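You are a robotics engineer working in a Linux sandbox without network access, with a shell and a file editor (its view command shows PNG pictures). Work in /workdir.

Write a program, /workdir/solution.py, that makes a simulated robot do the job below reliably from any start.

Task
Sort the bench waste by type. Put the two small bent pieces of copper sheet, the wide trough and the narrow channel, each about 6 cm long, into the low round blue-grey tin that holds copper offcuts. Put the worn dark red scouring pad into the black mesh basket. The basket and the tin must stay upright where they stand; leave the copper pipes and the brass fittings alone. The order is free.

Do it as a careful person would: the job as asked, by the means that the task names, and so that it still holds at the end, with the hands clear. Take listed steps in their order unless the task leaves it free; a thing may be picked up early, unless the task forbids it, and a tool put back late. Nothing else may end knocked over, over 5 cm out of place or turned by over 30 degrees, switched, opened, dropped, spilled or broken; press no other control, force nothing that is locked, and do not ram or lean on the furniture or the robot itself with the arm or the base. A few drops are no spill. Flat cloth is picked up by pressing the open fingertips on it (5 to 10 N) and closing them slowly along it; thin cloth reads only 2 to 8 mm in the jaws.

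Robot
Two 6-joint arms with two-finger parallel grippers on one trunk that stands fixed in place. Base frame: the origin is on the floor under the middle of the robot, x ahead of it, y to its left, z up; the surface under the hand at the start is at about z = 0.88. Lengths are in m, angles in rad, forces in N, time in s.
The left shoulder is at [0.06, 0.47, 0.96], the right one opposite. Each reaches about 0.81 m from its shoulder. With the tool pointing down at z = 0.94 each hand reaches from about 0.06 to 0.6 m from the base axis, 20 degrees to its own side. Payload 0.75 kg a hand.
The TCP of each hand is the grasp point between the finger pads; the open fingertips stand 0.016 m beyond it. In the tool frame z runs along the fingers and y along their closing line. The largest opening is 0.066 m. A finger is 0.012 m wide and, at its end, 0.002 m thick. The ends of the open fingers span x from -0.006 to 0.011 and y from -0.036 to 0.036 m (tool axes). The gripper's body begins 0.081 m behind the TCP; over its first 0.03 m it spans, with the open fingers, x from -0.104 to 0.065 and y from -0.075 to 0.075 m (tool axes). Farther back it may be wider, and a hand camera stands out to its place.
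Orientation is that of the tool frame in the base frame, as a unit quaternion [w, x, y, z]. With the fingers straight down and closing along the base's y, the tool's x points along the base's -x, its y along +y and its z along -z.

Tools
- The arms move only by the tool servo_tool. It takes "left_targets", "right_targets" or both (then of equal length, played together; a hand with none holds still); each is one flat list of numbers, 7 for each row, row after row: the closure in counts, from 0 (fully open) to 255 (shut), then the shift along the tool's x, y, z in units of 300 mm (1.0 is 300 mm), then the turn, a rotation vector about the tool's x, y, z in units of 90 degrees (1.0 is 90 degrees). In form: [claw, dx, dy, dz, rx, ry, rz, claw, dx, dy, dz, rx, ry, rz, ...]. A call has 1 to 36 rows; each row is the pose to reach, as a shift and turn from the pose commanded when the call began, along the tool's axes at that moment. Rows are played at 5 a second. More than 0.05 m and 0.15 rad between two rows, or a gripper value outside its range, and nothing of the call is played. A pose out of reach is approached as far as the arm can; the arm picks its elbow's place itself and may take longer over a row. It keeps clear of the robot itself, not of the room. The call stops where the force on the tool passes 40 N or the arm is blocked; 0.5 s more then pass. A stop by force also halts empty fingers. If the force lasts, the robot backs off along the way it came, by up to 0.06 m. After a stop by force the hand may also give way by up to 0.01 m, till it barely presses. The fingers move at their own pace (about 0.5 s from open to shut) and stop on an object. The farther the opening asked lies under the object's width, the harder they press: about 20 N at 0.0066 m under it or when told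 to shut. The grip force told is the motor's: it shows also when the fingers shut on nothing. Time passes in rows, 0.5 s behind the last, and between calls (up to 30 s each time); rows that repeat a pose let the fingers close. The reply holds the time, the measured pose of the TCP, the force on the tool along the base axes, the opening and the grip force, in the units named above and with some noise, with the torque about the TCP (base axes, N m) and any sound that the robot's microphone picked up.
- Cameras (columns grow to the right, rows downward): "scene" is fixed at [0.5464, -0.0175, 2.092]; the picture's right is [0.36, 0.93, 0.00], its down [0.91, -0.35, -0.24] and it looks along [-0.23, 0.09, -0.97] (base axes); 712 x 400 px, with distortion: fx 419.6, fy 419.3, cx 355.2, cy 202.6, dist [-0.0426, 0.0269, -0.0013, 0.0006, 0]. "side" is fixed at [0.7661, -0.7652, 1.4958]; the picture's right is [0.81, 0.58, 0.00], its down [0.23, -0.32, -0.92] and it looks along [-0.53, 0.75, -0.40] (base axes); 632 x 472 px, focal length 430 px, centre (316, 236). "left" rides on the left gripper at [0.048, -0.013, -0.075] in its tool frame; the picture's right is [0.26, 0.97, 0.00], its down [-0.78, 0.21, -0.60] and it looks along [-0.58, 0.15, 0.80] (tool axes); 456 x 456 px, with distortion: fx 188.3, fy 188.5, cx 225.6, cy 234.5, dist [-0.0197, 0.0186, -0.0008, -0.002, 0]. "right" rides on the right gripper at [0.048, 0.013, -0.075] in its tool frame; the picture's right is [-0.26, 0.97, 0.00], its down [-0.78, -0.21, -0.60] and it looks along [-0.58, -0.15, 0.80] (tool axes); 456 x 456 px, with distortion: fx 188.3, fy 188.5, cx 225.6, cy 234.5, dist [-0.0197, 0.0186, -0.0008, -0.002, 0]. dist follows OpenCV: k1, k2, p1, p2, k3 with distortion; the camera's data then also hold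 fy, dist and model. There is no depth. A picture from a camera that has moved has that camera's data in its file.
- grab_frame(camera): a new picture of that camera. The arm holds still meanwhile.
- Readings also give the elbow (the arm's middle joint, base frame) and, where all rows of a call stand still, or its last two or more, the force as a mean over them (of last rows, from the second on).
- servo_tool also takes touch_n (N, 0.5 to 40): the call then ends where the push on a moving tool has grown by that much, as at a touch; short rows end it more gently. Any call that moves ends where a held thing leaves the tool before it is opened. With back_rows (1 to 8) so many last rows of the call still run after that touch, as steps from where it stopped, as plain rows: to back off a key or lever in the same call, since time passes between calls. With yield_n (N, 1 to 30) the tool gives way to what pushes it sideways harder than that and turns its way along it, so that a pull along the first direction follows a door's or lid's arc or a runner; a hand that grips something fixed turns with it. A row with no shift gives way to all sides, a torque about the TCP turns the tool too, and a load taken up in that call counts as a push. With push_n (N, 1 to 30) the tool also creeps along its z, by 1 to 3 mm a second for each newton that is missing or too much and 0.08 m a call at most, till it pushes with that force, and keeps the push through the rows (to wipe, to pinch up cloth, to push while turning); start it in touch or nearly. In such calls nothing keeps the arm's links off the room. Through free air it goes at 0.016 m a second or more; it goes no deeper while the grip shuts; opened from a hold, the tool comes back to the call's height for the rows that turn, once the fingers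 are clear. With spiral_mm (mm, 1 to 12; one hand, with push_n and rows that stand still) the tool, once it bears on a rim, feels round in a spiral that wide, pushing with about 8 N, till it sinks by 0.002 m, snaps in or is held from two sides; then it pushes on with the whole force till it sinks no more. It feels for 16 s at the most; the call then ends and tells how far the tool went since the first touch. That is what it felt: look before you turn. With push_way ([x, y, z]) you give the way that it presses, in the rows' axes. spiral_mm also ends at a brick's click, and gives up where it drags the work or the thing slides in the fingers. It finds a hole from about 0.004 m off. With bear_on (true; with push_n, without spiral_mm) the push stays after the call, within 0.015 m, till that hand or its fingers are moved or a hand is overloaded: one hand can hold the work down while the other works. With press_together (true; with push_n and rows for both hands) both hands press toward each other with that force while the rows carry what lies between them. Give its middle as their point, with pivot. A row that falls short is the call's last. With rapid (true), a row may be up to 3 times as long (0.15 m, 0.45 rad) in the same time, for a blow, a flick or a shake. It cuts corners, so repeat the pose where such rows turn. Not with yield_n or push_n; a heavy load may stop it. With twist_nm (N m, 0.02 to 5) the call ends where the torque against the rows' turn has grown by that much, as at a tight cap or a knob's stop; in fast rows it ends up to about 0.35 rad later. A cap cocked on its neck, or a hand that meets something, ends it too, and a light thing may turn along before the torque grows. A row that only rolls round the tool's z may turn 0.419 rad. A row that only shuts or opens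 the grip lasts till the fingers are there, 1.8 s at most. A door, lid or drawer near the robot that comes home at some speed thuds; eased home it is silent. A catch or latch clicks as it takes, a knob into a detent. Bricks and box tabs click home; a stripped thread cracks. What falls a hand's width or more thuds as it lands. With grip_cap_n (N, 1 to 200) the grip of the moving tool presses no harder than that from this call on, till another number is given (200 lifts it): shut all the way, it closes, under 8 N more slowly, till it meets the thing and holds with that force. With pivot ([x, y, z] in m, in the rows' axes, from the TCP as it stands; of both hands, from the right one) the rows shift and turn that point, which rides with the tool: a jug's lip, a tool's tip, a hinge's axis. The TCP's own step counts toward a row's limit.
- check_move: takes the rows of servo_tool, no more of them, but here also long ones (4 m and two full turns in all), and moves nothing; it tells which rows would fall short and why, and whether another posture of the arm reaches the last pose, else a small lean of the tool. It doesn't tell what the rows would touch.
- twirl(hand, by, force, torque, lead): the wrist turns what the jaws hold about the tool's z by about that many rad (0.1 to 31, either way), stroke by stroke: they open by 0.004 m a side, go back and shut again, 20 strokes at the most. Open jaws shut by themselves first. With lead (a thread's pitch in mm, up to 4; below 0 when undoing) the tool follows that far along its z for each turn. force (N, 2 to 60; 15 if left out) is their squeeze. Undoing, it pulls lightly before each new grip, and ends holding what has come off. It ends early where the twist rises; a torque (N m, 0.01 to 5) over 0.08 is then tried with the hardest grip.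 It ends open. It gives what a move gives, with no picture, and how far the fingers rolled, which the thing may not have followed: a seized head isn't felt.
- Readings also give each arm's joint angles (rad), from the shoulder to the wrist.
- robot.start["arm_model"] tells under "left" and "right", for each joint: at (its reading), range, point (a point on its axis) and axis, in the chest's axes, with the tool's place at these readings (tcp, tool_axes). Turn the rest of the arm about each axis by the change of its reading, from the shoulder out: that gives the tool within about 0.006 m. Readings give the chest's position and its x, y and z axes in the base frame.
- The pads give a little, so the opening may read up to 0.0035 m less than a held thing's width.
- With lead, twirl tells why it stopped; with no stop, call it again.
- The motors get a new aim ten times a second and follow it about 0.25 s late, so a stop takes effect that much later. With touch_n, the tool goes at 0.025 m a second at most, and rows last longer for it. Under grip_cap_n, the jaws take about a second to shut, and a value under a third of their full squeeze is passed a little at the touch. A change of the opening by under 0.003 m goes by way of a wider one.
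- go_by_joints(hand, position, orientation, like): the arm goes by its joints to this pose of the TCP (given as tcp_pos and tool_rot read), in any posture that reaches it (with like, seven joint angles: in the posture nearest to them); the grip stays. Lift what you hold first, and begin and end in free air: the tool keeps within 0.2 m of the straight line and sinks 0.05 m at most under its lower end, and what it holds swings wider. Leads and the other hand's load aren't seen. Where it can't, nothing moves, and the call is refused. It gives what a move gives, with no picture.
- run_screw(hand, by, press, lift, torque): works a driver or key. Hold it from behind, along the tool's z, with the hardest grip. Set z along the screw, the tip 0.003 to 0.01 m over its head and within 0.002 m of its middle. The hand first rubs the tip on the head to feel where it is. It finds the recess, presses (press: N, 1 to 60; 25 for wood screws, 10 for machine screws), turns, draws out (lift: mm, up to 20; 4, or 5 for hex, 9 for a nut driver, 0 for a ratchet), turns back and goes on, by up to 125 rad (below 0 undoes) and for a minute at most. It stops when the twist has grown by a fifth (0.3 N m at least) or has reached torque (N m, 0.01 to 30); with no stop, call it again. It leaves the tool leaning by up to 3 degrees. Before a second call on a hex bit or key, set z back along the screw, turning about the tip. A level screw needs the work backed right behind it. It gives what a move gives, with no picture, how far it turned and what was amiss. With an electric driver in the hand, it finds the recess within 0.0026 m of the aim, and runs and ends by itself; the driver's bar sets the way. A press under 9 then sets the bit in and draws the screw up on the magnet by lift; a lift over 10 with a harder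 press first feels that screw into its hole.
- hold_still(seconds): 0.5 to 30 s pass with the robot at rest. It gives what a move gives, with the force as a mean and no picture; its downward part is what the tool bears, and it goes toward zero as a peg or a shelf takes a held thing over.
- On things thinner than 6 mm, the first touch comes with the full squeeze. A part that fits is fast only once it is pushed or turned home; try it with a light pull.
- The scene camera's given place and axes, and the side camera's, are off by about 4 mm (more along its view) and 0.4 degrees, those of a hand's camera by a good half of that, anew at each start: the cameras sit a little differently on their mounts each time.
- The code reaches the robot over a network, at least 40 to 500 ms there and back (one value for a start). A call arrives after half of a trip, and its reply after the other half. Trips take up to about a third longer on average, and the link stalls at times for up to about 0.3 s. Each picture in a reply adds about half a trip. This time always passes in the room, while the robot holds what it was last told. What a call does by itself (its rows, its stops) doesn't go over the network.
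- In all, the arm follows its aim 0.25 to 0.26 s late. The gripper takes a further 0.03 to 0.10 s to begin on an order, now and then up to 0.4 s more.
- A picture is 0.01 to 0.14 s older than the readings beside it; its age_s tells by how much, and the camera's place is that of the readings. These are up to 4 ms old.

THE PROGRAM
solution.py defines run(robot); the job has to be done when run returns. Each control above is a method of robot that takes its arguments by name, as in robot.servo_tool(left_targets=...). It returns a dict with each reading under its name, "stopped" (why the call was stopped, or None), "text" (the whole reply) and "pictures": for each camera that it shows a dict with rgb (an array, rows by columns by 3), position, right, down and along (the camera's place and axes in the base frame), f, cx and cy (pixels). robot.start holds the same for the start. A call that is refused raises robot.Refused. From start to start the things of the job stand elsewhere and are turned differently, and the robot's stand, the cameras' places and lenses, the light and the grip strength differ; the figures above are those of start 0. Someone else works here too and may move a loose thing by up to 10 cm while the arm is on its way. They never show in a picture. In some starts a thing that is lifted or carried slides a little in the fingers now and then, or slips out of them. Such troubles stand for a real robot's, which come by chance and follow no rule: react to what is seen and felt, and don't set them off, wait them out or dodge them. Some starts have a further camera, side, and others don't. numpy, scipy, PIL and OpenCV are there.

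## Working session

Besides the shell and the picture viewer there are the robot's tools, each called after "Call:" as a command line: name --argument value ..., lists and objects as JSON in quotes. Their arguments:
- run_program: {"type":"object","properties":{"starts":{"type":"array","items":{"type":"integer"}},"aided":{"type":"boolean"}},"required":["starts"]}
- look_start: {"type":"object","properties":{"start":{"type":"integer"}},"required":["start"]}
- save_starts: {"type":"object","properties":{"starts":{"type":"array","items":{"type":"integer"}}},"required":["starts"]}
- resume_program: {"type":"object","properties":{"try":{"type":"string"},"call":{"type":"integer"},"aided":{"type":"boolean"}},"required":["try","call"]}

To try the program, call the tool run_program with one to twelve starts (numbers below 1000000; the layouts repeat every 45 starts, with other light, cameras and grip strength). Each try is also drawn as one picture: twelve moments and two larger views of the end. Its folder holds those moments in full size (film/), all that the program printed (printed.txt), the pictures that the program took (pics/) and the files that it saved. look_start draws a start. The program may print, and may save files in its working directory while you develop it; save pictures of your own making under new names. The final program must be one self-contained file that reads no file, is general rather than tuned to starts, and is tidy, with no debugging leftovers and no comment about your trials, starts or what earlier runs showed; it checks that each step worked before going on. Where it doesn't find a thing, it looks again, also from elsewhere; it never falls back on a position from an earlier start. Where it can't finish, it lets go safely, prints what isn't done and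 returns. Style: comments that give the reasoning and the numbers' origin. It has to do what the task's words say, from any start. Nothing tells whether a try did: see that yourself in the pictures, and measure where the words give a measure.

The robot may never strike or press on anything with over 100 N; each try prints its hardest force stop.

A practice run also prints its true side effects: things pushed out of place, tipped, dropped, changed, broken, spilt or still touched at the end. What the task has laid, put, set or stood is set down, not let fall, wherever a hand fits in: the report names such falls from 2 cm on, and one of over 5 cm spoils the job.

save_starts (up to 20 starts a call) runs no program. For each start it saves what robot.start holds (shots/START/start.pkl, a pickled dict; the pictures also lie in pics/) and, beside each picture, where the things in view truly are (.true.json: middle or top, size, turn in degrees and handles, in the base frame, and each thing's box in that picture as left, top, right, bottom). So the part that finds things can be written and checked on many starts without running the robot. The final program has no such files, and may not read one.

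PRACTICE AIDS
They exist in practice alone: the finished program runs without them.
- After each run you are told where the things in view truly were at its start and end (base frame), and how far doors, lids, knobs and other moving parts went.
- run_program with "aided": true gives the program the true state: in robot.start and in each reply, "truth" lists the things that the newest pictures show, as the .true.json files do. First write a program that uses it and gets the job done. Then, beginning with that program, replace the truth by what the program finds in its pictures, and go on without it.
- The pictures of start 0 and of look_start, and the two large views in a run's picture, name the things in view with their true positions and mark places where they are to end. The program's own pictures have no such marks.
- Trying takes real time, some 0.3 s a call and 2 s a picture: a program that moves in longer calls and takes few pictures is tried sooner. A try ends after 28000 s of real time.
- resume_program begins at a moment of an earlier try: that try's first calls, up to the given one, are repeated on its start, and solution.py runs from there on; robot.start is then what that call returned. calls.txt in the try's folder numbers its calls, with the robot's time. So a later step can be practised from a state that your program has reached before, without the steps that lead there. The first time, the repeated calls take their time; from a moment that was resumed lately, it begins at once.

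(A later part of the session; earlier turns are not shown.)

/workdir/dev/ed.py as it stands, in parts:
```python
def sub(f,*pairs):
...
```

```bash
cd /workdir/dev; cat src/c_body.py src/d_room.py src/e_plan.py
```

```text
# ------------------------------------------------------------------------- the arms' geometry
# From robot.start["arm_model"]. Joint angles q: waist, shoulder, elbow, forearm roll, wrist
# pitch, wrist roll. All functions take whole arrays of postures.

SHOULDERS = {"left": np.array([0.06, 0.47, 0.96]), "right": np.array([0.06, -0.47, 0.96])}
UPPER_ARM, FOREARM, HAND = 0.30585, 0.3, 0.19974  # the last from the wrist to the TCP
UPPER_ARM_BEND = 0.19595
JOINT_LOW = np.array([-3.05, -1.82, 0.035, -3.05, 0.1, -3.05])  # wrist pitch 0 is singular
JOINT_HIGH = np.array([3.05, 1.22, 3.1, 3.05, 2.2, 3.05])
WRIST_TO_TOOL = np.array([[0.0, 0, 1], [0, 1, 0], [-1, 0, 0]])
TIP = np.array([0.0025, 0.0, 0.016])  # the middle between the fingertips, in tool axes
FULL_GAP = 0.066


def turn(axis, angle):
    """Rotation matrices about x, y or z (axis 0, 1, 2)."""
    i, j = (axis + 1) % 3, (axis + 2) % 3
    matrix = np.zeros(np.shape(angle) + (3, 3))
    matrix[..., axis, axis] = 1
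    matrix[..., i, i] = matrix[..., j, j] = np.cos(angle)
    matrix[..., j, i], matrix[..., i, j] = np.sin(angle), -np.sin(angle)
    return matrix


def tool_axes(heading, tilt):
    """Fingers leaning from straight down toward the heading, closing on a level line across it."""
    return turn(2, heading) @ turn(1, -np.asarray(tilt)) @ np.diag([-1.0, 1.0, -1.0])


def bearing(hand, point):
    return np.arctan2(point[..., 1] - SHOULDERS[hand][1], point[..., 0] - SHOULDERS[hand][0])


def links(hand, q):
    """Elbow, wrist and TCP, and the axes of the forearm and of the tool."""
    waist = turn(2, q[..., 0])
    elbow = SHOULDERS[hand] + UPPER_ARM * (waist @ turn(1, q[..., 1] + UPPER_ARM_BEND))[..., 2]
    forearm = waist @ turn(1, q[..., 1] + q[..., 2] - np.pi / 2)
    wrist = elbow + FOREARM * forearm[..., 0]
    tool = forearm @ turn(0, q[..., 3]) @ turn(1, q[..., 4]) @ turn(0, q[..., 5]) @ WRIST_TO_TOOL
    return elbow, wrist, wrist + HAND * tool[..., 2], forearm, tool


def tool_pose(hand, q):
    _, _, tcp, _, tool = links(hand, q)
    return tcp, tool


def posture(hand, tip, tool):
    """The elbow-up joint angles that put the fingertips there; NaN where out of reach."""
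    x, y, z = np.moveaxis(tip - tool @ (TIP + HAND * UP) - SHOULDERS[hand], -1, 0)
    span = np.sqrt(x * x + y * y + z * z)
    with np.errstate(invalid="ignore"):
        rise = np.arccos((UPPER_ARM ** 2 + span ** 2 - FOREARM ** 2) / (2 * UPPER_ARM * span))
        bend = np.arccos((span ** 2 - UPPER_ARM ** 2 - FOREARM ** 2) / (2 * UPPER_ARM * FOREARM))
    waist = np.arctan2(y, x)
    lean = np.pi / 2 - np.arcsin(z / span) - rise
    forearm = turn(2, waist) @ turn(1, lean + bend - np.pi / 2)
    w = np.swapaxes(forearm, -1, -2) @ tool @ WRIST_TO_TOOL.T
    return np.stack([waist, lean - UPPER_ARM_BEND, bend + UPPER_ARM_BEND,
                     np.arctan2(w[..., 1, 0], -w[..., 2, 0]),
                     np.arccos(np.clip(w[..., 0, 0], -1, 1)),
                     np.arctan2(w[..., 0, 1], w[..., 0, 2])], -1)


def effort(q, other):
    """The distance between postures, each joint weighted by how far it swings the arm."""
    return np.linalg.norm((q - other) * [1.0, 1.0, 0.7, 0.3, 0.4, 0.2], axis=-1)


def raised(hand, q, height):
    """The posture lifted by the shoulder alone.

    The other joints then rest in their friction, so the hand comes down where it went up.
    """
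    return q - np.eye(6)[1] * height / apart(tool_pose(hand, q)[0], SHOULDERS[hand])


def parked(hand, outward=0.45):
    """Leaning back with the fingertips over the basket's height, out of the camera's way."""
    return np.array([outward if hand == "left" else -outward, -0.6, 1.6, 0.0, 1.55, 0.0])


# The arm as balls (x, y, z, radius), close enough together that the rim cannot pass between.
FOREARM_BALLS = np.array([(x, y, 0, 0.024) for x in (0, 0.04) for y in (-0.023, 0.023)]
                         + [(x, 0, 0, 0.016) for x in (0.08, 0.11, 0.14, 0.17)]
                         + [(x, 0, 0, 0.026) for x in (0.2, 0.225, 0.25, 0.275, 0.3)])
GRIPPER_BALLS = np.array(
    [(0, 0, z, 0.032) for z in (-0.18, -0.155, -0.13)]
    + [(x, y, z, 0) for x in (-0.025, 0.025) for y in (-0.075, -0.05, 0.05, 0.075)
       for z in (-0.081, -0.111)]                                            # the fingers' rail
    + [(x, y, z, 0) for x in (-0.104, -0.08, -0.055) for y in (-0.021, 0.021)
       for z in (-0.09, -0.115, -0.14)]                                      # the bracket
    + [(x, y, z, 0) for x, z in ((0.065, -0.081), (0.045, -0.07)) for y in (-0.026, 0.026)])
# Each finger is a pyramid that widens by 0.3 (x, both ways) and 0.4 (outward) of its height.
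FINGER_BALLS = np.array([(TIP[0] + x, side * y, TIP[2] - h, 0) for h in (0, 0.015, 0.035, 0.06)
                         for x, y in ((-0.006 - 0.3 * h, 1e-4), (0.006 + 0.3 * h, 1e-4),
                                      (0, 0.002 + 0.4 * h)) for side in (-1, 1)])
# Held by a corner, the pad sticks out about 0.4 rad from the fingers, away from the camera.
PAD_BALLS = np.array([(-0.39 * reach, y, TIP[2] + 0.92 * reach, 0.008)
                      for reach, y in ((0.03, 0), (0.055, -0.045), (0.055, 0.045), (0.1, 0))])


# -------------------------------------------------------------------------------- planning
# Every choice is the cheapest of many candidates. Costs are 0 when easy and 1 at the limit.

def tight(clearance, least, ample):
    return np.maximum((ample - clearance) / (ample - least), 0) ** 3


class Room:
    """What the arms must keep clear of, from one overhead picture."""

    def __init__(self, picture, tried):
        self.tried = tried  # postures in which a hand has come down before
        self.basket = self.tin = None
        self.things = []
        self.picture = picture
        self.camera = np.asarray(picture["position"])
        self.view = view = whole_bench(picture, BENCH + 0.006)
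        _, labels, stats, _ = cv2.connectedComponentsWithStats(np.uint8(view.foreign < 0.3))
        top = np.zeros(labels.shape, np.uint8)
        if len(stats) > 1:
            largest = np.uint8(labels == 1 + np.argmax(stats[1:, cv2.CC_STAT_AREA]))
            cv2.fillConvexPoly(top, cv2.convexHull(cv2.findNonZero(largest)), 1)
        self.inland = cv2.distanceTransform(top, cv2.DIST_L2, 5) * view.step  # from its edge
        self.heights = np.zeros(labels.shape)

    def focus(self, target):
        """Maps the height of whatever else lies on the bench, 6 mm wider than it is seen."""
        points = self.view.points
        clutter = (self.view.foreign > 0.6) & (self.inland > 0.01)
        clutter &= apart(points, self.tin) > TIN_RADIUS + 0.02
        for share in np.linspace(0, 1, 7):  # the basket leans away from the camera in the map
            height = share * (BASKET_TOP - BENCH)
            scale = (self.camera[2] - BENCH) / (self.camera[2] - BENCH - height)
            radius = BASKET_FOOT + share * (BASKET_RIM - BASKET_FOOT) + 0.015
            clutter &= apart(points, self.camera + scale * (self.basket - self.camera)) > scale * radius
        heights = CLUTTER_HEIGHT * cv2.morphologyEx(np.uint8(clutter), cv2.MORPH_OPEN, np.ones((2, 2)))
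        for thing in self.things:
            heights[thing.beyond(points) < 0.01] = 0
        for thing in self.things:
            if thing is not target:
                heights[thing.beyond(points) < 0] = SIZES[thing.name][2]
        self.heights = cv2.dilate(heights, cv2.getStructuringElement(cv2.MORPH_ELLIPSE, (5, 5)))

    def at(self, chart, points):
        cell = np.rint((points[..., :2] - self.view.points[0, 0, :2]) / self.view.step).astype(int)
        return chart[np.clip(cell[..., 0], 0, chart.shape[0] - 1),
                     np.clip(cell[..., 1], 0, chart.shape[1] - 1)]

    def staleness(self, q):
        """A thing that is still where a hand came down calls for another way of coming down."""
        return sum(0.15 * np.exp(-(np.nan_to_num(effort(q, old)) / 0.12) ** 2) for old in self.tried)

    def strain(self, hand, q, gap, airborne=False, pad=False, in_basket=False):
        """The cost of postures: nearness to things, to the joints' ends and to full stretch."""
        cost = np.full(q.shape[:-1], np.inf)
        valid = ((q > JOINT_LOW) & (q < JOINT_HIGH)).all(-1)
        gap, q = np.broadcast_to(gap, cost.shape)[valid], q[valid]
        elbow, wrist, tcp, forearm, tool = links(hand, q)
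        shoulder = SHOULDERS[hand]

        def placed(balls, origin, axes):
            return origin[:, None] + balls[:, :3] @ np.swapaxes(axes, 1, 2)

        fingers = placed(FINGER_BALLS, tcp, tool) + (
            np.sign(FINGER_BALLS[:, 1:2]) * (tool[:, None, :, 1] * gap[:, None, None] / 2))
        parts = [(placed(GRIPPER_BALLS, tcp, tool), GRIPPER_BALLS[:, 3]),
                 (placed(FOREARM_BALLS, elbow, forearm), FOREARM_BALLS[:, 3]),
                 (shoulder + np.array([[0.6], [0.75], [0.9]]) * (elbow - shoulder)[:, None], [0.035] * 3),
                 (fingers, FINGER_BALLS[:, 3])]
        if pad:  # it may also swing down in the grip
            parts += [(placed(PAD_BALLS, tcp, tool), PAD_BALLS[:, 3]), (tcp[:, None] - 0.11 * UP, [0])]
        points = np.concatenate([part for part, _ in parts], 1).astype(np.float32)
        radii = np.concatenate([part for _, part in parts]).astype(np.float32)
        z = points[..., 2]

        wall = apart(points, self.basket) - (
            BASKET_FOOT + (BASKET_RIM - BASKET_FOOT) * ramp(z, BENCH, BASKET_TOP))
        if in_basket:
            wall = abs(wall)
        wall, above = wall - 0.004, z - BASKET_TOP  # the rim's tube is 8 mm thick
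        basket = outside_corner(wall, above) - radii
        tin = outside_corner(apart(points, self.tin) - TIN_RADIUS, z - TIN_TOP) - radii
        underside = z - radii - BENCH
        heights = self.at(self.heights, points)
        # The hand may truly lean 0.1 rad from its reading, which is 0.01 m at its body; the
        # wrist is 0.015 m off. Near full stretch (0.598 m) friction reads as a stopping force.
        total = (tight(basket.min(1), 0.012, 0.05) + tight(tin.min(1), 0.006, 0.03)
                 + tight(underside[:, :len(GRIPPER_BALLS)].min(1), 0.008, 0.025)
                 + tight(-np.linalg.norm(wrist - shoulder, axis=1), -0.594, -0.54)
                 + tight(np.minimum(q - JOINT_LOW, JOINT_HIGH - q).min(1), 0.03, 0.25)
                 # On the waist's axis the wrist would leave the waist's angle undefined.
                 + tight(((wrist - shoulder) * level(q[:, 0])).sum(1), 0.07, 0.13)
                 + tight(np.linalg.norm(tcp - shoulder, axis=1), 0.15, 0.22)
                 # Clutter's height is a guess and a light touch does no harm: it never forbids.
                 + 0.5 * ramp(np.where(heights > 0, heights - underside, -1).max(1), -0.003, 0.012))
        if airborne:
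            total += tight(fingers[..., 2].min(1) - BENCH, 0.01, 0.06)
        if pad:  # should it slip, it is to land on the bench
            total += 0.3 * (1 - ramp(self.at(self.inland, tcp + 0.04 * tool[..., 2]), 0, 0.1))
        cost[valid] = total
        return cost


def outside_corner(beside, above):
    """Signed distance from an upright cylinder, given those from its wall and its top."""
    return (np.hypot(np.maximum(beside, 0), np.maximum(above, 0))
            + np.minimum(np.maximum(beside, above), 0))


def plan_route(room, hand, start, goal, gap, pad):
    """Postures to pass through: straight on if that is free, else two bred by trial and error."""
    def strains(vias):
        ends = np.ones((len(vias), 1, 1))
        knots = np.concatenate([ends * start, vias, ends * goal], 1)
        share = np.linspace(0, 1, 14)[:, None]
        q = knots[:, :-1, None] * (1 - share) + knots[:, 1:, None] * share
        return (np.minimum(room.strain(hand, q, gap, airborne=True, pad=pad), 500),
                effort(knots[:, 1:], knots[:, :-1]))

    straight = start + np.array([[1 / 3], [2 / 3]]) * (goal - start)
    strain = strains(straight[None])[0].ravel()
    unavoidable = max(strain[0], strain[-1])
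    if strain.max() < unavoidable + 0.05:
        return [goal]
    tucked = np.array([start, goal])
    tucked[:, [1, 2, 4]] = parked(hand)[[1, 2, 4]]
    lifted = np.array([raised(hand, start, 0.25), raised(hand, goal, 0.25)])
    best = np.array([straight, tucked, lifted, (tucked + lifted) / 2])
    for spread in (0.4, 0.3, 0.2, 0.15, 0.1, 0.05):
        vias = np.concatenate([best, np.resize(best, (60, 2, 6)) + RANDOM.normal(0, spread, (60, 2, 6))])
        strain, lengths = strains(vias)
        order = np.argsort((lengths * (1 + 6 * strain.mean(2))).sum(1) + 3 * strain.max((1, 2)))
        best = vias[order[:6]]
    if strain[order[0]].max() > max(unavoidable, 1) + 0.5:
        raise Setback(f"no clear way for the {hand} arm")
    return [*best[0], goal]


@dataclass
class Touch:
    """Where a hand is to come down: to grip a thing, or to slide it along a way."""
    hand: str
    cost: float
    q: np.ndarray
    gap: float
    way: np.ndarray = None


def carrier(name):
    return "left" if name == "pad" else "right"


def touching(hand, point, heading, tilt):
    """The posture in which the fingers meet that point.

    Leaning, the 12 mm wide fingertips meet things with their lower edge, short of their middle.
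    """
    lean = np.sin(tilt)[..., None]
    return posture(hand, point + 0.006 * abs(lean) * UP + 0.01 * lean * level(heading),
                   tool_axes(heading, tilt))


def grips(room, name, centres, angles):
    """Cost, posture and opening of the ways to grip a thing, for each of these places."""
    length, width, _ = SIZES[name]
    if name == "pad":
        # The pad is wider than the jaws and too stiff to pinch up, but a corner fits between
        # them. Gripped with the fingers leaning toward it, it later hangs down from their tips
        # and so reaches the basket's floor, which the hand cannot.
        corner, skew, tilt = combinations(np.arange(4), np.radians([-12, -6, 0, 6, 12]),
                                          np.radians([38, 45]))
        inward = angles[:, None] + np.pi / 4 + corner * np.pi / 2
        diagonal = np.stack([length * np.array([1, -1, -1, 1])[corner] / 2,
                             width * np.array([1, 1, -1, -1])[corner] / 2, 0 * skew], -1)
        tips = centres[:, None] - diagonal @ turn(2, -angles) + CORNER_DEPTH * level(inward)
        heading, gap = inward + skew, np.full(skew.shape, FULL_GAP)
        cost = 0.15 * (skew / np.radians(12)) ** 2 + 0.5 * (np.radians(45) - tilt)
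    else:
        # Across its width. Leaning lengthens the reach; a piece met askew turns into the jaws.
        flip, skew, tilt = combinations([0, np.pi], np.radians(np.arange(-40, 41, 10)),
                                        np.radians([-35, -25, -12, 0, 12, 22, 30, 37, 44, 50]))
        heading = angles[:, None] + flip + skew
        tips = centres[:, None] + np.zeros((len(skew), 1))
        # The two pieces can be taken for each other, so the jaws open for the wider one.
        gap = np.minimum(SIZES["trough"][1] / np.cos(skew) + 0.012 * abs(np.tan(skew)) + 0.024,
                         FULL_GAP)
        cost = 0.5 * abs(skew / np.radians(40)) ** 2.5 + 0.12 * tilt ** 2 + 0.05 * (tilt < 0)
    hand = carrier(name)
    q = touching(hand, tips, heading, tilt)
    return cost + room.strain(hand, q, gap) + tight(room.at(room.inland, tips), 0.005, 0.05), q, gap


def plan_grip(room, thing, near=None):
    """The best grip; with near, one close to that posture is preferred."""
    cost, q, gap = grips(room, thing.name, thing.centre[None], np.array([thing.angle]))
    cost += room.staleness(q)
    best = np.argmin(cost[0] + (0 if near is None else 0.5 * np.nan_to_num(effort(q[0], near))))
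    return Touch(carrier(thing.name), cost[0, best], q[0, best], gap[best])


def plan_slide(room, thing, hands, near=None):
    """The best way to slide a thing to where its carrier grips it easily.

    Two fingertips on the pad also turn it; a piece under the shut tips keeps its angle.
    """
    length, width, height = SIZES[thing.name]
    pad = thing.name == "pad"
    steps = np.arange(-0.3, 0.301, 0.025)
    dx, dy, twist = combinations(steps, steps, np.radians([-40, -20, 0, 20, 40] if pad else [0]))
    moves = np.stack([dx, dy, 0 * dx], -1)
    share = np.linspace(0, 1, 13)
    centres = thing.centre + moves[:, None] * share[:, None]
    a, b = combinations(np.linspace(-0.5, 0.5, 5) * length, np.linspace(-0.5, 0.5, 3) * width)
    outline = centres[:, :, None] + np.stack([a, b, 0 * a], -1) @ turn(
        2, -thing.angle - twist[:, None] * share)
    blocked = ((room.at(room.heights, outline) > 0) | (room.at(room.inland, outline) == 0)
               | (apart(outline, room.tin) < TIN_RADIUS + 0.012)
               | (apart(outline, room.basket) < BASKET_FOOT + 0.015)).sum(2)
    cost = (0.2 + 0.6 * np.hypot(dx, dy) + 0.05 * abs(twist)
            + 0.15 * (blocked.max(1) - blocked[:, 0] + blocked[:, -1])
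            + 0.15 * (1 - ramp(room.at(room.inland, centres[:, -1]), 0.03, 0.12)))
    free = np.flatnonzero((cost < 0.8) & (np.hypot(dx, dy) > 0.01))
    cost = cost[free] + grips(room, thing.name, centres[free, -1], thing.angle + twist[free])[0].min(1)
    goals, cost = free[np.argsort(cost)[:120]], np.sort(cost)[:120]

    # Pressed near its leading edge a piece would roll away, so the fingers go 6 mm farther back.
    back = -moves[goals] / np.hypot(dx, dy)[goals, None]
    points = (centres[goals] + (height * UP if pad else 0.006 * back[:, None]))[:, None]
    gap = 0.035 if pad else 0.003
    best = Touch(hands[0], np.inf, None, gap)
    for hand in hands if len(goals) else []:
        heading, tilt = combinations(bearing(hand, thing.centre) + np.radians(np.arange(-75, 76, 25)),
                                     np.radians([0, 20, 33, 43, 50]))
        ways = touching(hand, points, heading[:, None] + twist[goals, None, None] * share, tilt[:, None])
        strain = room.strain(hand, ways[:, :, ::4], gap).max(2)
        total = np.where(strain < 1.3, cost[:, None] + 0.4 * strain + 0.03 * tilt, np.inf)
        total += room.staleness(ways[:, :, 0])
        total[~(abs(np.diff(ways, axis=2)) < 0.5).all((2, 3))] = np.inf  # a joint would wrap round
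        bias = 0 if near is None else 0.5 * np.nan_to_num(effort(ways[:, :, 0], near))
        choice = np.unravel_index(np.argmin(total + bias), total.shape)
        if total[choice] < best.cost:
            best = Touch(hand, total[choice], ways[choice][0], gap, ways[choice])
    return best


def plan_descent(room, hand):
    """Postures from over the basket down into it, as deep as is safe and useful.

    Over the rim the hand can only lean far outward, and it has to right itself while the
    forearm comes down over the rim. For each height, dynamic programming picks the fingertips'
    offset from the middle and their tilt.
    """
    heading = bearing(hand, room.basket)
    offset, tilt = combinations(np.arange(-0.07, 0.051, 0.01), np.radians(np.arange(-20, 76, 5)))
    heights = np.append(np.arange(BASKET_TOP + 0.13, 1.03, -0.02), np.arange(1.025, 0.97, -0.01))
    tips = room.basket + offset[:, None] * level(heading) + (heights - BENCH)[:, None, None] * UP
    q = posture(hand, tips, tool_axes(heading, tilt))
    strain = room.strain(hand, q, 0.01, pad=True, in_basket=True)
    change = ((offset - offset[:, None]) / 0.025) ** 2 + ((tilt - tilt[:, None]) / 0.2) ** 2
    ways, totals = np.arange(len(tilt))[:, None], strain[0] ** 2
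    deepest = None
    for row in range(1, len(heights)):
        onward = totals + np.where(change < 1.5, 0.02 * change, np.inf)
        ways = np.column_stack([ways[onward.argmin(1)], np.arange(len(tilt))])
        totals = onward.min(1) + strain[row] ** 2
        way = np.arange(row + 1), ways[np.argmin(totals + 0.3 * tilt ** 2)]
        # The pad hangs 0.1 m down. Tight places are accepted only to get it well under the rim.
        if heights[row] < BASKET_TOP and strain[way].max() < (1.2 if heights[row] > 1.06 else 0.6):
            deepest = q[way]
    if deepest is None:
        raise Setback("the hand does not fit into the basket")
    return deepest
```

```bash
cd /workdir/dev; cat src/f_arm.py src/g_job.py
```

```text
# ---------------------------------------------------------------------------------- moving

class Stopped(Setback):
    """The robot ended a move early."""


def subdivide(hand, knots, step):
    """Postures along the knots, within that step and 0.1 rad of each other at the tool."""
    path = []
    for before, q in zip(knots, knots[1:]):
        tcp, tool = tool_pose(hand, np.linspace(before, q, 9))
        angles = Rotation.from_matrix(np.swapaxes(tool[:-1], 1, 2) @ tool[1:]).magnitude()
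        size = 8 * max(np.linalg.norm(np.diff(tcp, axis=0), axis=1).max() / step, angles.max() / 0.1)
        path += list(np.linspace(before, q, max(1, int(np.ceil(size))) + 1)[1:])
    return path


class Arm:
    """One arm, steered by its joints with their friction allowed for.

    A joint moves only once its aim leads it by enough to overcome its friction, so every move
    adds that lead in the joint's direction of travel.
    """

    def __init__(self, robot, hand):
        self.robot, self.hand = robot, hand
        self.opening = FULL_GAP
        self.read(robot.start)
        self.aim = self.q.copy()

    def read(self, reply):
        # The third of the seven readings is a dummy; the left arm's are mirrored.
        mirror = -1 if self.hand == "left" else 1
        self.q = np.delete(reply[f"{self.hand}_joint angles"], 2) * [mirror, 1, 1, mirror, 1, mirror]
        self.tool = Rotation.from_quat(np.roll(reply[f"{self.hand}_tool_rot"], -1)).as_matrix()
        self.tip = np.array(reply[f"{self.hand}_tcp_pos"]) + self.tool @ TIP
        self.gap = reply[f"{self.hand}_finger_gap"]

    def look(self):
        return self.robot.grab_frame(camera=self.hand)["pictures"][self.hand]

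    def leads(self, q):
        """The measured leads for turning down and up; the shoulder's grows with its load."""
        load = np.array([apart(point, SHOULDERS[self.hand]) for point in links(self.hand, q)[:3]])
        return (-np.array([0.003, 0.002 + load @ [0.049, 0.048, 0.02], 0.013, 0.004, 0.011, 0.005]),
                np.array([0.003, 0.002, 0.010, 0.004, 0.004, 0.005]))

    def send(self, aims, openings, **options):
        """One servo call through these aims of the joints and openings of the jaws."""
        origin, axes = tool_pose(self.hand, self.aim)
        tcp, tool = tool_pose(self.hand, np.array(aims))
        rows = np.column_stack([np.rint(255 * (1 - np.clip(openings, 0, FULL_GAP) / FULL_GAP)),
                                (tcp - origin) @ axes / 0.3,
                                Rotation.from_matrix(axes.T @ tool).as_rotvec() / (np.pi / 2)])
        try:
            reply = self.robot.servo_tool(**{f"{self.hand}_targets": rows.ravel().tolist()}, **options)
        except self.robot.Refused as refusal:
            raise Stopped(f"move refused: {refusal}")
        self.read(reply)
        self.aim, self.opening = np.array(aims[-1]), openings[-1]
        if reply["stopped"] or "out of reach" in reply["text"]:
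            self.aim = self.q.copy()  # the robot now holds the place it has got to
            raise Stopped(reply["stopped"] or "out of reach")

    def follow(self, knots, step=0.035, opening=None, press=False):
        """Moves through the postures; with press the fingertips bear lightly downward meanwhile."""
        opening = self.opening if opening is None else opening
        start = before = self.q
        lead, aims = self.aim - self.q, [self.aim]
        for q in subdivide(self.hand, [self.q, *knots], step):
            down, up = self.leads(q)
            # The lead swings over within the first 0.006 rad of a joint's travel.
            lead = lead + (np.where(q > before, up, down) - lead) * (1 - np.exp(-abs(q - before) / 0.006))
            aims.append(q + lead)
            before = q
        aims = subdivide(self.hand, aims, 0.042)
        for first in range(0, len(aims), 24):  # 24 rows of 0.1 rad stay short of half a turn
            way = tool_pose(self.hand, self.aim)[1].T @ -UP
            part = aims[first:first + 24]
            self.send(part, [opening] * len(part),
                      **({"push_n": 2, "push_way": way.tolist()} if press else {}))
        # Rows are relative, so the aim is reckoned from the readings and no error piles up.
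        self.aim = self.q + np.where(abs(self.q - start) > 0.015, lead,
                                     np.clip(self.aim - self.q, down, up))

    def go(self, knots, **how):
        """follow, for free air: a joint's friction alone can stop a move, so it is taken up again."""
        for _ in range(3):
            try:
                return self.follow(knots, **how)
            except Stopped as stop:
                if "force" not in str(stop):
                    raise
            while len(knots) > 1 and effort(self.q, knots[1]) < effort(knots[0], knots[1]):
                knots = knots[1:]
        self.follow(knots, **how)

    def lift_to(self, height):
        if self.tip[2] < height - 0.015:
            self.go([raised(self.hand, self.q, height - self.tip[2])], step=0.02)

    def land(self, lowest):
        """Dips by 4 mm at a time till the fingertips stall or are down to that height.

        The force reading is too full of friction to tell a light touch.
        """
        for count in range(int(np.ceil((self.tip[2] - lowest) / 0.004)) + 2):
            height, aim = self.tip[2], self.aim
            if height < lowest + 0.002:
                return
            self.send([raised(self.hand, aim, -0.004)], [self.opening])
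            if height - self.tip[2] < 0.0012 and count > 0:
                return self.send([aim], [self.opening])  # takes the pressure off again

    def ease_up(self, height):
        """Rises by a few millimetres, feeling for the aim at which the shoulder breaks free."""
        goal, aim = self.tip[2] + height, self.aim.copy()
        aim[1] = self.q[1] + self.leads(self.q)[0][1]
        for shortfall in np.arange(0.008, -0.016, -0.002):
            self.send([raised(self.hand, aim, -shortfall)], [self.opening])
            if self.tip[2] > goal:
                return

    def jaws(self, opening, rows=1):
        """Opens or shuts in so many steps. Shutting on a thing that shifts can stop the call."""
        for _ in range(3):
            try:
                openings = [*np.linspace(self.gap, opening, rows + 1)[1:], opening]
                return self.send([self.aim] * len(openings), openings)
            except Stopped:
                rows = 1
        raise Setback("the jaws do not move")


# --------------------------------------------------------------------------------- the job

SURE, LIKELY = 0.62, 0.35  # from overhead the things score 0.7 to 0.9, pipes and tools under 0.55
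HOVER, LOW_HOVER = 0.085, 0.035
ROUNDS = 18  # three things, each with a slide and a grip, three times over


class Job:
    def __init__(self, robot):
        self.robot = robot
        self.arms = {hand: Arm(robot, hand) for hand in SHOULDERS}
        self.room = None
        self.pieces_in_tin = 0
        self.pad_in_basket = False
        self.other_copper = 0.0  # overhead map of pipes and the like, once the pieces are known
        self.ruled_out = []      # places where a closer look found nothing of the job
        self.tried = []          # postures in which a hand has come down
        self.misses = 0          # grips since a thing was last delivered

    def picture(self, camera):
        return self.robot.grab_frame(camera=camera)["pictures"][camera]

    def watch_basket(self):
        """The basket is the one thing the arms could knock over, and someone may move it."""
        moved = False
        for _ in range(5):
            basket, _ = find_basket(self.picture("scene"), self.room.basket)
            if apart(basket, self.room.basket) < 0.012:
                break
            self.room.basket, moved = basket, True
            self.robot.hold_still(seconds=1.0)  # it may still be on its way
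        if moved:
            raise Setback("the basket has been moved")

    def travel(self, arm, goal, opening=None, pad=False):
        """Goes by a clear route, with a look at the basket before each stretch that passes it."""
        gap = max(arm.gap, opening or 0)
        route = plan_route(self.room, arm.hand, arm.q, goal, gap, pad)
        path = np.array(subdivide(arm.hand, [arm.q, *route], 0.025 if pad else 0.035))
        near = np.min([apart(point, self.room.basket) for point in links(arm.hand, path)[:3]], 0) < 0.3
        for part in np.array_split(np.arange(len(path)), 1 + len(path) // (14 if near.any() else 99)):
            if near[part].any() and len(path) > 4:
                self.watch_basket()
            arm.go(list(path[part]), step=0.04, opening=opening)

    def park(self, arm):
        if effort(arm.q, parked(arm.hand)) > 0.1:
            arm.lift_to(BENCH + 0.07)
            self.travel(arm, parked(arm.hand), opening=0.03)

    def pictures(self):
        """The overhead picture, then others for as long as something is missing."""
        yield self.picture("scene")
        if "side" in self.robot.start["pictures"]:
            yield self.picture("side")
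        for hand, arm in self.arms.items():
            for outward in (-0.4, -0.9):  # parked, the hands are above everything
                arm.go([parked(hand, outward)])
                picture = arm.look()
                arm.go([parked(hand)])
                yield picture

    def survey(self):
        """Finds basket and tin, and the things that still lie on the bench."""
        room = None
        for picture in self.pictures():
            room = room or Room(picture, self.tried)
            if room.basket is None:
                basket, score = find_basket(picture)
                room.basket = basket if score > 0.3 else None
            if room.tin is None:
                tin, score = find_tin(picture)
                room.tin = tin if score > 0.55 else None
            if room.basket is not None and room.tin is not None and self.spot(room, picture):
                break
        if room.basket is None or room.tin is None:
            raise Setback("the basket or the tin cannot be found")
        self.room = room

    def spot(self, room, picture):
        """Adds the things in this picture to the room; tells whether all are accounted for."""
        overhead = picture is room.picture
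        view = whole_bench(picture, BENCH + 0.006)
        in_basket = apart(view.points, room.basket) < BASKET_FOOT
        self.pad_in_basket |= (view.red * in_basket).sum() * view.step ** 2 > 0.0015
        allowed = (view.seen & ~in_basket & (apart(view.points, room.tin) > TIN_RADIUS + 0.005)
                   & (room.at(room.inland, view.points) > 0)
                   & np.any([apart(view.points, shoulder) < 0.8 for shoulder in SHOULDERS.values()], 0))
        for place in self.ruled_out:
            allowed &= apart(view.points, place) > 0.03
        if overhead:  # so a piece that has slipped shows even among the pipes
            view.copper *= 1 - self.other_copper
            view.foreign *= 1 - self.other_copper
        pieces = view.pieces(allowed, view.foreign)
        if overhead and not np.any(self.other_copper) and pieces[1].score > SURE:
            aside = np.all([piece.beyond(view.points) > 0.01 for piece in pieces], 0)
            self.other_copper = np.float32(view.blur(view.copper, 0.002) > 0.12) * aside

        complete = True
        for names, found, missing in ((["pad"], view.pads(allowed), 1 - self.pad_in_basket),
                                      (PIECES, pieces, 2 - self.pieces_in_tin)):
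            known = [thing for thing in room.things if thing.name in names]
            for thing in found:
                new = overhead or all(apart(thing.centre, other.centre) > 0.06 for other in known)
                needed = (LIKELY if overhead and len(known) < missing else SURE)
                if new and len(known) < len(names) and thing.score > needed:
                    known.append(thing)
                    room.things.append(thing)
            complete &= len(known) >= missing
        return complete

    def sight(self, picture, thing):
        """The thing as the hand's camera has it, which is what counts for the fingers."""
        view = View(picture, thing.centre + SIZES[thing.name][2] / 2 * UP, 0.16, 0.0015)
        allowed = ((apart(view.points, thing.centre) < 0.12) & view.seen
                   & (apart(view.points, self.room.tin) > TIN_RADIUS))
        found = view.pads(allowed) if thing.name == "pad" else view.pieces(allowed, view.copper)
        for match in sorted(found, key=lambda match: apart(match.centre, thing.centre)):
            # From close by the pieces score over 0.7 and a coil of pipe up to 0.6.
            expected = thing.score > SURE and apart(match.centre, thing.centre) < 0.03
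            if match.score > (0.45 if expected or thing.name == "pad" else 0.66):
                return replace(match, score=max(match.score, thing.score))
        if thing.score < SURE:
            self.ruled_out.append(thing.centre)
        raise Setback(f"no {thing.name} where it was seen")

    def come_down(self, thing, touch, replan):
        """Closes in on a thing by sight, planning anew at each look, and lands the fingertips."""
        arm, height = self.arms[touch.hand], HOVER
        by_corner = thing.name == "pad" and touch.way is None
        for _ in range(6):
            self.travel(arm, raised(arm.hand, touch.q, height), opening=max(touch.gap, 0.045))
            picture = arm.look()
            seen = thing if by_corner and height < HOVER else self.sight(picture, thing)
            if by_corner:
                seen = near_corner(picture, seen, arm.tip)
            error = apart(seen.centre, thing.centre)
            thing, earlier, touch = seen, touch, replan(seen, touch.q)
            if touch.cost > 1.6:
                raise Setback(f"the {thing.name} lies out of reach")
            settled = effort(touch.q, earlier.q) < 0.2 and error < 0.028
            if settled and (height < HOVER or (thing.name == "pad" and touch.way is not None)):
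                break
            height = LOW_HOVER if settled else HOVER
        else:
            raise Setback(f"the {thing.name} cannot be made out")
        # The bench is known to 5 mm and the arm arrives within 7 mm; the rest is felt.
        tcp, tool = tool_pose(arm.hand, touch.q)
        arm.go([raised(arm.hand, touch.q, 0.028), raised(arm.hand, touch.q, 0.013)],
               step=0.012, opening=touch.gap)
        self.tried.append(touch.q)
        arm.land((tcp + tool @ TIP)[2] - 0.012)
        return arm, thing, touch

    def slide(self, thing, touch):
        arm, thing, touch = self.come_down(
            thing, touch, lambda seen, near: plan_slide(self.room, seen, [touch.hand], near))
        arm.follow(list(touch.way[1:] + arm.q - touch.q), step=0.006, press=True)

    def grip(self, arm, name):
        """Shuts the jaws on a thing that lies between the fingertips.

        Held by its two edges, the trough rolls out of the jaws. Lifted a little, one finger
        passes over its flat side and the upturned side is pinched, which holds. Upside down it
        has no such side, so every third try does without.
        """
        arm.jaws(0.0, rows=6 if name == "pad" else 4)
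        self.misses += 1
        for _ in range(2):
            if name in PIECES and arm.gap > 0.02 and self.misses % 3:
                arm.jaws(arm.gap + 0.008)
                arm.ease_up(0.002)
                arm.jaws(0.0, rows=4)

    def holds(self, arm):
        """The pad's corner and the trough's side can read under 1 mm; then the camera tells."""
        return arm.gap > 0.004 or in_hand(arm.look(), arm.tip, arm.tool)[0]

    def carry(self, thing, touch):
        arm, thing, touch = self.come_down(
            thing, touch, lambda seen, near: plan_grip(self.room, seen, near))
        pad = thing.name == "pad"
        self.grip(arm, thing.name)
        for _ in range(4):
            try:
                arm.lift_to(BENCH + (0.11 if pad else 0.075))
                if not self.holds(arm):
                    break
                if pad:
                    self.put_in_basket(arm)
                else:
                    self.put_in_tin(arm, np.arccos(-tool_pose(arm.hand, touch.q)[1][2, 2]))
                self.misses = 0
                return
            except Setback as setback:
                print(f"Carrying the {thing.name}: {setback}.")
        else:  # it cannot be delivered, so it is laid back
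            self.travel(arm, raised(arm.hand, touch.q, HOVER), pad=pad)
            arm.go([raised(arm.hand, touch.q, 0.008)], step=0.015)
            arm.jaws(touch.gap, rows=2)
        raise Setback(f"the {thing.name} is not in the hand")

    def over_tin(self, arm):
        """Brings the hand upright over the tin; gives the hand's picture and the tool's axes."""
        room, hand = self.room, arm.hand
        for _ in range(4):
            tools = tool_axes(bearing(hand, room.tin) + np.radians(np.arange(-150, 151, 30)), 0.0)
            # 0.015 m past the middle, the fingers hide less of the rim from the camera.
            q = posture(hand, room.tin + (TIN_TOP - BENCH + 0.045) * UP - 0.015 * tools[..., 0], tools)
            cost = room.strain(hand, q, 0.02) + 0.1 * np.nan_to_num(effort(q, arm.q))
            if cost.min() > 1.5:
                raise Setback("the tin is out of reach")
            self.travel(arm, q[np.argmin(cost)])
            picture = arm.look()
            tin, score = tin_below(picture, room.tin, arm.tip)
            confirmed = score > 0.6 and apart(tin, room.tin) < 0.025  # the tin scores over 0.75
            if score <= 0.6:
                tin, score = find_tin(self.picture("scene"))
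            if score > 0.55:
                room.tin = tin
            if confirmed:
                return picture, tools[np.argmin(cost)]
        raise Setback("the tin cannot be made out")

    def put_in_tin(self, arm, tilt):
        """Upright the fingers fit into the tin; a piece gripped with a tilt now slopes that much."""
        picture, tool = self.over_tin(arm)
        held, aside = in_hand(picture, arm.tip, arm.tool)
        pinched = arm.gap < 0.004
        # Pinched by its side, the trough reaches 0.01 m under the fingertips, and to one side.
        hang = SIZES["trough"][0] / 2 * np.sin(tilt) + (0.01 if pinched else 0.002)
        goal = self.room.tin - pinched * np.clip(0.9 * aside, -0.012, 0.012) * tool[:, 1]
        goal[2] = OFFCUT_TOP + 0.003 + hang
        # From 0.015 m above that it feels its way, since the other piece may lie there.
        heights = np.append(np.arange(arm.tip[2] - goal[2] - 0.005, 0.02, -0.012), 0.015)
        try:
            arm.go(list(posture(arm.hand, goal + heights[:, None] * UP, tool)), step=0.012)
            arm.land(goal[2])
        except Stopped:
            if arm.tip[2] > TIN_TOP + hang:
                raise
        arm.jaws(arm.gap + 0.012, rows=2)
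        self.pieces_in_tin += held or not pinched
        arm.go(list(posture(arm.hand, arm.tip + np.array([[0.02], [0.04], [0.07]]) * UP, arm.tool)),
               step=0.015)

    def put_in_basket(self, arm):
        descent = plan_descent(self.room, arm.hand)
        self.travel(arm, descent[0], pad=True)
        self.watch_basket()
        try:
            arm.go(list(descent[1:]), step=0.02)
            arm.jaws(0.025, rows=2)
        finally:
            arm.go(list(descent[np.argmin(effort(descent, arm.q))::-1]), step=0.03)

    def advance(self):
        """Moves the first thing that can be moved; tells whether there was one."""
        for thing in self.room.things:
            self.room.focus(thing)
            grip = plan_grip(self.room, thing)
            if grip.cost > 0.3:
                slide = plan_slide(self.room, thing, list(SHOULDERS))
                if slide.cost < min(grip.cost, 1.3):
                    self.slide(thing, slide)
                    return True
            if grip.cost < 1.3:
                self.carry(thing, grip)
                return True
        return False

    def work(self):
        # The open fingers may start astride the basket's rim, so they first go straight up.
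        for arm in self.arms.values():
            arm.go([posture(arm.hand, arm.tip + 0.045 * UP, arm.tool), parked(arm.hand)])
        for rounds_left in range(ROUNDS, -1, -1):
            try:
                for arm in self.arms.values():
                    self.park(arm)
                self.survey()
                if not rounds_left or not self.advance():
                    return
            except Setback as setback:
                print(f"Looking again: {setback}.")

    def report(self):
        left = [thing.name for thing in self.room.things] if self.room else []
        pieces = max(2 - self.pieces_in_tin, sum(name in PIECES for name in left))
        undone = ["the scouring pad is not in the basket"] * (not self.pad_in_basket)
        undone += [f"{pieces} of the copper pieces not in the tin"] * (pieces > 0)
        print("Not done: " + "; ".join(undone) + "." if undone else "All sorted.")


def run(robot):
    job = Job(robot)
    try:
        job.work()
    except Setback as setback:
        print(f"Giving up: {setback}.")
    job.report()
```

```bash
cd /workdir/dev; cat src/z_debug.py; cat build.sh lg.sh padv.py at.py ed.py; ls /workdir/runs | tail -40; ls /workdir
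```

```text
# ---- DEV ONLY
import time as _time, builtins as _b, functools as _ft, traceback as _tb
_log = open('log.txt', 'w')
_T = {'t': 0, 'n': 0, 'truth': {}}
def _say(*a): _b.print('%5.1f' % _T['t'], *a, file=_log, flush=True)
def print(*a): _say('PRINT', *a); _b.print(*a)
np.set_printoptions(precision=3, suppress=True, linewidth=200)
def _short(x):
    if isinstance(x, Thing): return '%s(%.4f %.4f a%.0f s%.2f)' % (x.name, x.centre[0], x.centre[1], np.degrees(x.angle), x.score)
    if isinstance(x, Touch):
        if x.q is None or np.isnan(x.q).any(): return 'Touch(none)'
        e, w, t, f, R = links(x.hand, x.q)
        return 'Touch(%s c%.2f tilt%.0f hd%.0f d%.3f gap%.3f q%s%s)' % (x.hand, x.cost, np.degrees(np.arccos(-R[2, 2])), np.degrees(np.arctan2(R[1,1],R[0,1]))-90, np.linalg.norm(w - SHOULDERS[x.hand]), x.gap, x.q.round(2), '' if x.way is None else ' by %s' % (tool_pose(x.hand, x.way[-1])[0] - t)[:2])
    if isinstance(x, (list, tuple)): return '[' + ', '.join(_short(i) for i in x) + ']'
    if isinstance(x, np.ndarray): return str(x.round(4)) if x.size <= 6 else 'arr%s' % (x.shape,)
    if isinstance(x, (float, np.floating)): return '%.3f' % x
    return str(x)[:40]
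def _wrap(f, name):
    @_ft.wraps(f)
    def g(*a, **k):
        t = _time.process_time(); r = f(*a, **k); t = _time.process_time() - t
        _say('  ' + name, _short(r), '%.1fs' % t if t > 1 else ''); return r
    return g
for _n in ['find_basket', 'find_tin', 'near_corner', 'in_hand', 'tin_below', 'plan_grip', 'plan_slide', 'plan_descent']:
    globals()[_n] = _wrap(globals()[_n], _n)
View.pads = _wrap(View.pads, 'pads'); View.pieces = _wrap(View.pieces, 'pieces')
_pr = plan_route
def plan_route(*a):
    r = _pr(*a)
    if len(r) > 1: _say('  route', _short(r))
    return r
def _enter(cls, n):
    f = getattr(cls, n)
    def g(*a, **k): _say('==', n, *[_short(x) for x in a[1:] if isinstance(x, (Thing, Touch))]); return f(*a, **k)
    setattr(cls, n, g)
for _n in ['survey', 'slide', 'carry', 'put_in_tin', 'put_in_basket']: _enter(Job, _n)
_follow = Arm.follow
def _f(s, knots, **k):
    _T['quiet'] = True
    try: _follow(s, knots, **k)
    finally:
        _T['quiet'] = False
        p, R = tool_pose(s.hand, np.array(knots[-1])); o = _T['o']
        _say(s.hand[0], 'go', s.tip, 'err', ((s.tip - p - R @ TIP) * 1000).round(), 'dq', ((s.q - knots[-1]) * 1000).round(), 'F', np.round(o[s.hand + '_ft_force']), 'g', s.gap, 'press' if k.get('press') else '')
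Arm.follow = _f
_land = Arm.land
def _l(s, low):
    _T['quiet'] = True; _T['zs'] = [round(s.tip[2] * 1000, 1)]
    try: _land(s, low)
    finally: _T['quiet'] = False; _say(s.hand[0], 'land', s.tip, 'low %.3f' % low, *_T['zs'], 'F', np.round(_T['o'][s.hand + '_ft_force']))
Arm.land = _l
_eu = Arm.ease_up
def _e(s, h):
    _T['quiet'] = True; _T['zs'] = [round(s.tip[2] * 1000, 1)]
    try: _eu(s, h)
    finally: _T['quiet'] = False; _say(s.hand[0], 'ease', *_T['zs'])
Arm.ease_up = _e
class _Spy:
    def __init__(s, r): s.r = r; s.start = r.start; s.Refused = r.Refused
    def hold_still(s, **k):
        o = s.r.hold_still(**k); _T['t'] = o['time_s']; _T['n'] += 1; return o
    def grab_frame(s, camera):
        o = s.r.grab_frame(camera=camera); _T['n'] += 1
        tr = ['%s %s' % (t['name'].split()[-1], t['centre']) for t in o.get('truth', []) if t['name'].split()[-1] in ('trough', 'channel', 'pad', 'tin', 'basket')]
        _say('  pic', camera, 'call', _T['n'], *tr); return o
    def servo_tool(s, **k):
        try: o = s.r.servo_tool(**k)
        except s.Refused as e: _say('REFUSED', e); raise
        _T['t'] = o['time_s']; _T['o'] = o; _T['n'] += 1; h = 'left' if 'left_targets' in k else 'right'
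        tip = np.array(o[h + '_tcp_pos']) + Rotation.from_quat(np.roll(o[h + '_tool_rot'], -1)).as_matrix() @ TIP
        _T.setdefault('zs', []).append(round(tip[2] * 1000, 1))
        if not _T.get('quiet'): _say(h[0], 'jaws', tip, 'F', np.round(o[h + '_ft_force']), 'g', o[h + '_finger_gap'], o[h + '_grip_force'])
        if o['stopped']: _say('STOP call', _T['n'], o['stopped'])
        for l in o['text'].split('\n'):
            if 'reach' in l or 'sound' in l or 'hear' in l: _say('TEXT', l[:200])
        return o
_run = run
def run(robot):
    t = _time.time()
    try: _run(_Spy(robot))
    except Exception: _say(_tb.format_exc()); raise
    _say('real %.0f cpu %.0f' % (_time.time() - t, _time.process_time()))
cd /workdir/dev/src; cat [a-g]_*.py > ../main.py; cat ../main.py z_debug.py > /workdir/solution.py; python3 -m py_compile /workdir/solution.py && wc -l ../main.py
#!/bin/sh
# lg.sh RUNDIR [from] [to]
awk -v a=${2:-0} -v b=${3:-9999} '$1+0>=a && $1+0<=b' /workdir/runs/$1/log.txt | grep -v -e route -e 'pads \[\]' -e find_basket -e '== survey' | sed 's/ tin \[[^]]*\]//; s/ basket \[[^]]*\]//; s/ dq \[[^]]*\]//; s/ q\[[^]]*\]//; s/; the commanded.*//; s/  */ /g' | cut -c1-150
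import sys,glob,re;sys.path.insert(0,'/workdir/dev')
import cv2
from sel import *
ims=[];L=[];S=int(sys.argv[2])
for d in sorted(glob.glob('/workdir/runs/'+sys.argv[1]+'*')):
    F=files(d);log=open(d+'/log.txt').read()
    for blk in log.split('== carry pad')[1:]:
        blk=blk.split('== survey')[0];ns=[int(x) for x in re.findall(r'pic left call (\d+)',blk.split('== put')[0])]
        g=re.findall(r' g (\d\.\d+)',blk.split('jaws',1)[1])
        print(d[-7:],ns,'LEFT' if 'left the tool' in blk else 'ok',*g[:9])
        if 'in_hand' in blk.split('== put')[0]:
            for n in ns[-2:]:
                ims.append(cv2.resize(cv2.imread(F[n])[0:340,58:398],(S,S),interpolation=cv2.INTER_AREA));L.append(d[-2:]+':%d'%n+(' LEFT' if 'left the tool' in blk else ''))
mont(ims,'/workdir/view/a.png',6,1,L)
# at.py cols size run:call ...  -> montage of whole pictures
import sys,glob;sys.path.insert(0,'/workdir/dev')
import cv2
from sel import files;from mont import mont
ims=[];L=[];S=int(sys.argv[2])
for a in sys.argv[3:]:
    r,ns=a.split(':');F=files('/workdir/runs/'+r.replace('s','_start'))
    for n in ns.split(','):
        im=cv2.imread(F[int(n)]);ims.append(cv2.resize(im,(S,S*im.shape[0]//im.shape[1]),interpolation=cv2.INTER_AREA));L.append(r+':'+n)
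mont(ims,'/workdir/view/a.png',int(sys.argv[1]),1,L)
def sub(f,*pairs):
    f='/workdir/dev/src/'+f;s=open(f).read()
    for a,b in zip(pairs[::2],pairs[1::2]):
        if isinstance(a,tuple):
            i=s.index(a[0]);j=s.index(a[1],i) if a[1] else len(s);s=s[:i]+b+s[j:]
        else:
            assert s.count(a)==1,(s.count(a),a);s=s.replace(a,b)
    open(f,'w').write(s)
003_start0
004_start0
005_start3
006_start0
007_start0
008_start0
009_start15
009_start8
010_start12
011_start1
012_start12
013_start12
014_start12
015_start3
016_start3
017_start0
017_start1
017_start2
017_start4
017_start5
017_start6
018_start0
018_start13
018_start2
018_start5
018_start6
018_start9
__pycache__
dev
pics
runs
shots
solution.py
start0
view
```

```bash
cd /workdir/dev; PYTHONPATH=. python3 - <<'E'
from ed import sub
sub('g_job.py','self.pieces_in_tin += held or not pinched','self.pieces_in_tin += int(held or not pinched)',
'self.pad_in_basket |= (view.red * in_basket).sum() * view.step ** 2 > 0.0015','self.pad_in_basket |= bool((view.red * in_basket).sum() * view.step ** 2 > 0.0015)')
E
sh build.sh; python3 padv.py 018 250; cat /workdir/runs/007_start0/printed.txt | head -60; ls /workdir/runs/007_start0
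```

```text
1094 ../main.py
_start0 [26, 28] ok 0.0066 0.0059 0.0059 0.0059 0.0058 0.0249 0.0249 0.0295 0.0295
start13 [27, 29, 37] ok 0.0038 0.0035 0.0033 0.0033 0.0032 0.0029 0.025 0.025 0.0297
_start2 [10, 12, 22] LEFT 0.0081 0.0037 0.0 0.03 0.03
_start2 [37, 39] ok 0.0075 0.0058 0.0058 0.0058 0.0057 0.0057 0.025 0.0247 0.03
_start5 [12, 14, 22] ok 0.0074 0.0038 0.0038 0.0038 0.0038 0.0037 0.0249 0.0247 0.0295
_start6 [10, 12, 20] LEFT 0.0078 0.0014 0.0015 0.0 0.03 0.03 0.03
_start6 [38, 40, 47] LEFT 0.0071 0.0039 0.0002 0.0301 0.0301 0.0301
_start6 [66, 68, 78] ok 0.0078 0.0036 0.0034 0.0034 0.0034 0.0034 0.0252 0.0252 0.0306
_start9 [27, 29, 37] ok 0.007 0.0035 0.0 0.0 0.0 0.0 0.0252 0.0252 0.0299
== corner
  pad seen [ 0.3253 -0.0926  0.886 ] 0.1044 0.0723
 13.5 r grip [ 0.3313 -0.1305  0.9046]  lead [  4 -10 -15   1  22   8] F [2.0, 1.9, 6.2] g 0.0659 0.1 
 18.1 r grip [ 0.3326 -0.1296  0.8977]  lead [  1 -18 -27  11  52   2] F [-3.2, -4.3, 0.5] g 0.0199 2.2 stopped in row 6 (right hand): the held thing left the tool; the commanded pose is now the measured one
 21.3 r go [ 0.3327 -0.1285  0.9735] [0.1 1.1 5.8] lead [ -3 -20 -17   3  14  -1] F [1.1, 1.0, -8.3] g 0.0057 12.6 
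{'name': 'scouring pad', 'centre': [0.334, -0.092, 0.964], 'corners': [[0.37, -0.082, 0.93], [0.331, -0.034, 0.959], [0.305, -0.114, 0.951], [0.345, -0.15, 0.977]], 'top_z': 0.987}
== edge wide
  pad seen [ 0.3224 -0.0911  0.886 ] 0.1047 0.0724
 38.5 r grip [ 0.3313 -0.0893  0.9022]  lead [  1 -13 -19  -6  40  11] F [1.3, 3.4, 14.4] g 0.0659 0.0 
 42.9 r grip [ 0.3302 -0.0882  0.9028]  lead [ -4 -13 -17  -1  39  -1] F [2.2, 5.3, 15.4] g 0.0087 16.0 
 46.3 r go [ 0.3318 -0.0913  0.9662] [ 1.6 -3.1 -6.6] lead [  6 -47 -25   1   9   5] F [0.8, 0.1, -8.0] g 0.0039 6.2 
{'name': 'scouring pad', 'centre': [0.313, -0.09, 0.933], 'corners': [[0.361, -0.056, 0.943], [0.303, -0.035, 0.914], [0.266, -0.125, 0.923], [0.324, -0.145, 0.954]], 'top_z': 0.963}
== edge mid
  pad seen [ 0.2971 -0.0883  0.886 ] 0.1047 0.0724
 61.1 r grip [ 0.3195 -0.091   0.9027]  lead [ -5 -12 -17   2  38  -6] F [-0.8, 1.5, 13.2] g 0.0398 0.1 
 69.7 r grip [ 0.3181 -0.09    0.9022]  lead [ -8 -12 -19  -3  41  -2] F [-0.7, 3.1, 14.9] g 0.0086 9.4 
 72.9 r go [ 0.3201 -0.092   0.964 ] [ 2.  -2.  -8.2] lead [  6 -53 -20   1   8   0] F [1.6, 1.3, -7.7] g 0.0053 3.9 
{'name': 'scouring pad', 'centre': [0.302, -0.091, 0.931], 'corners': [[0.347, -0.054, 0.941], [0.289, -0.037, 0.909], [0.257, -0.129, 0.921], [0.315, -0.145, 0.952]], 'top_z': 0.961}
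calls.txt
film
film.png
log.pkl
pics
printed.txt
solution.py
```

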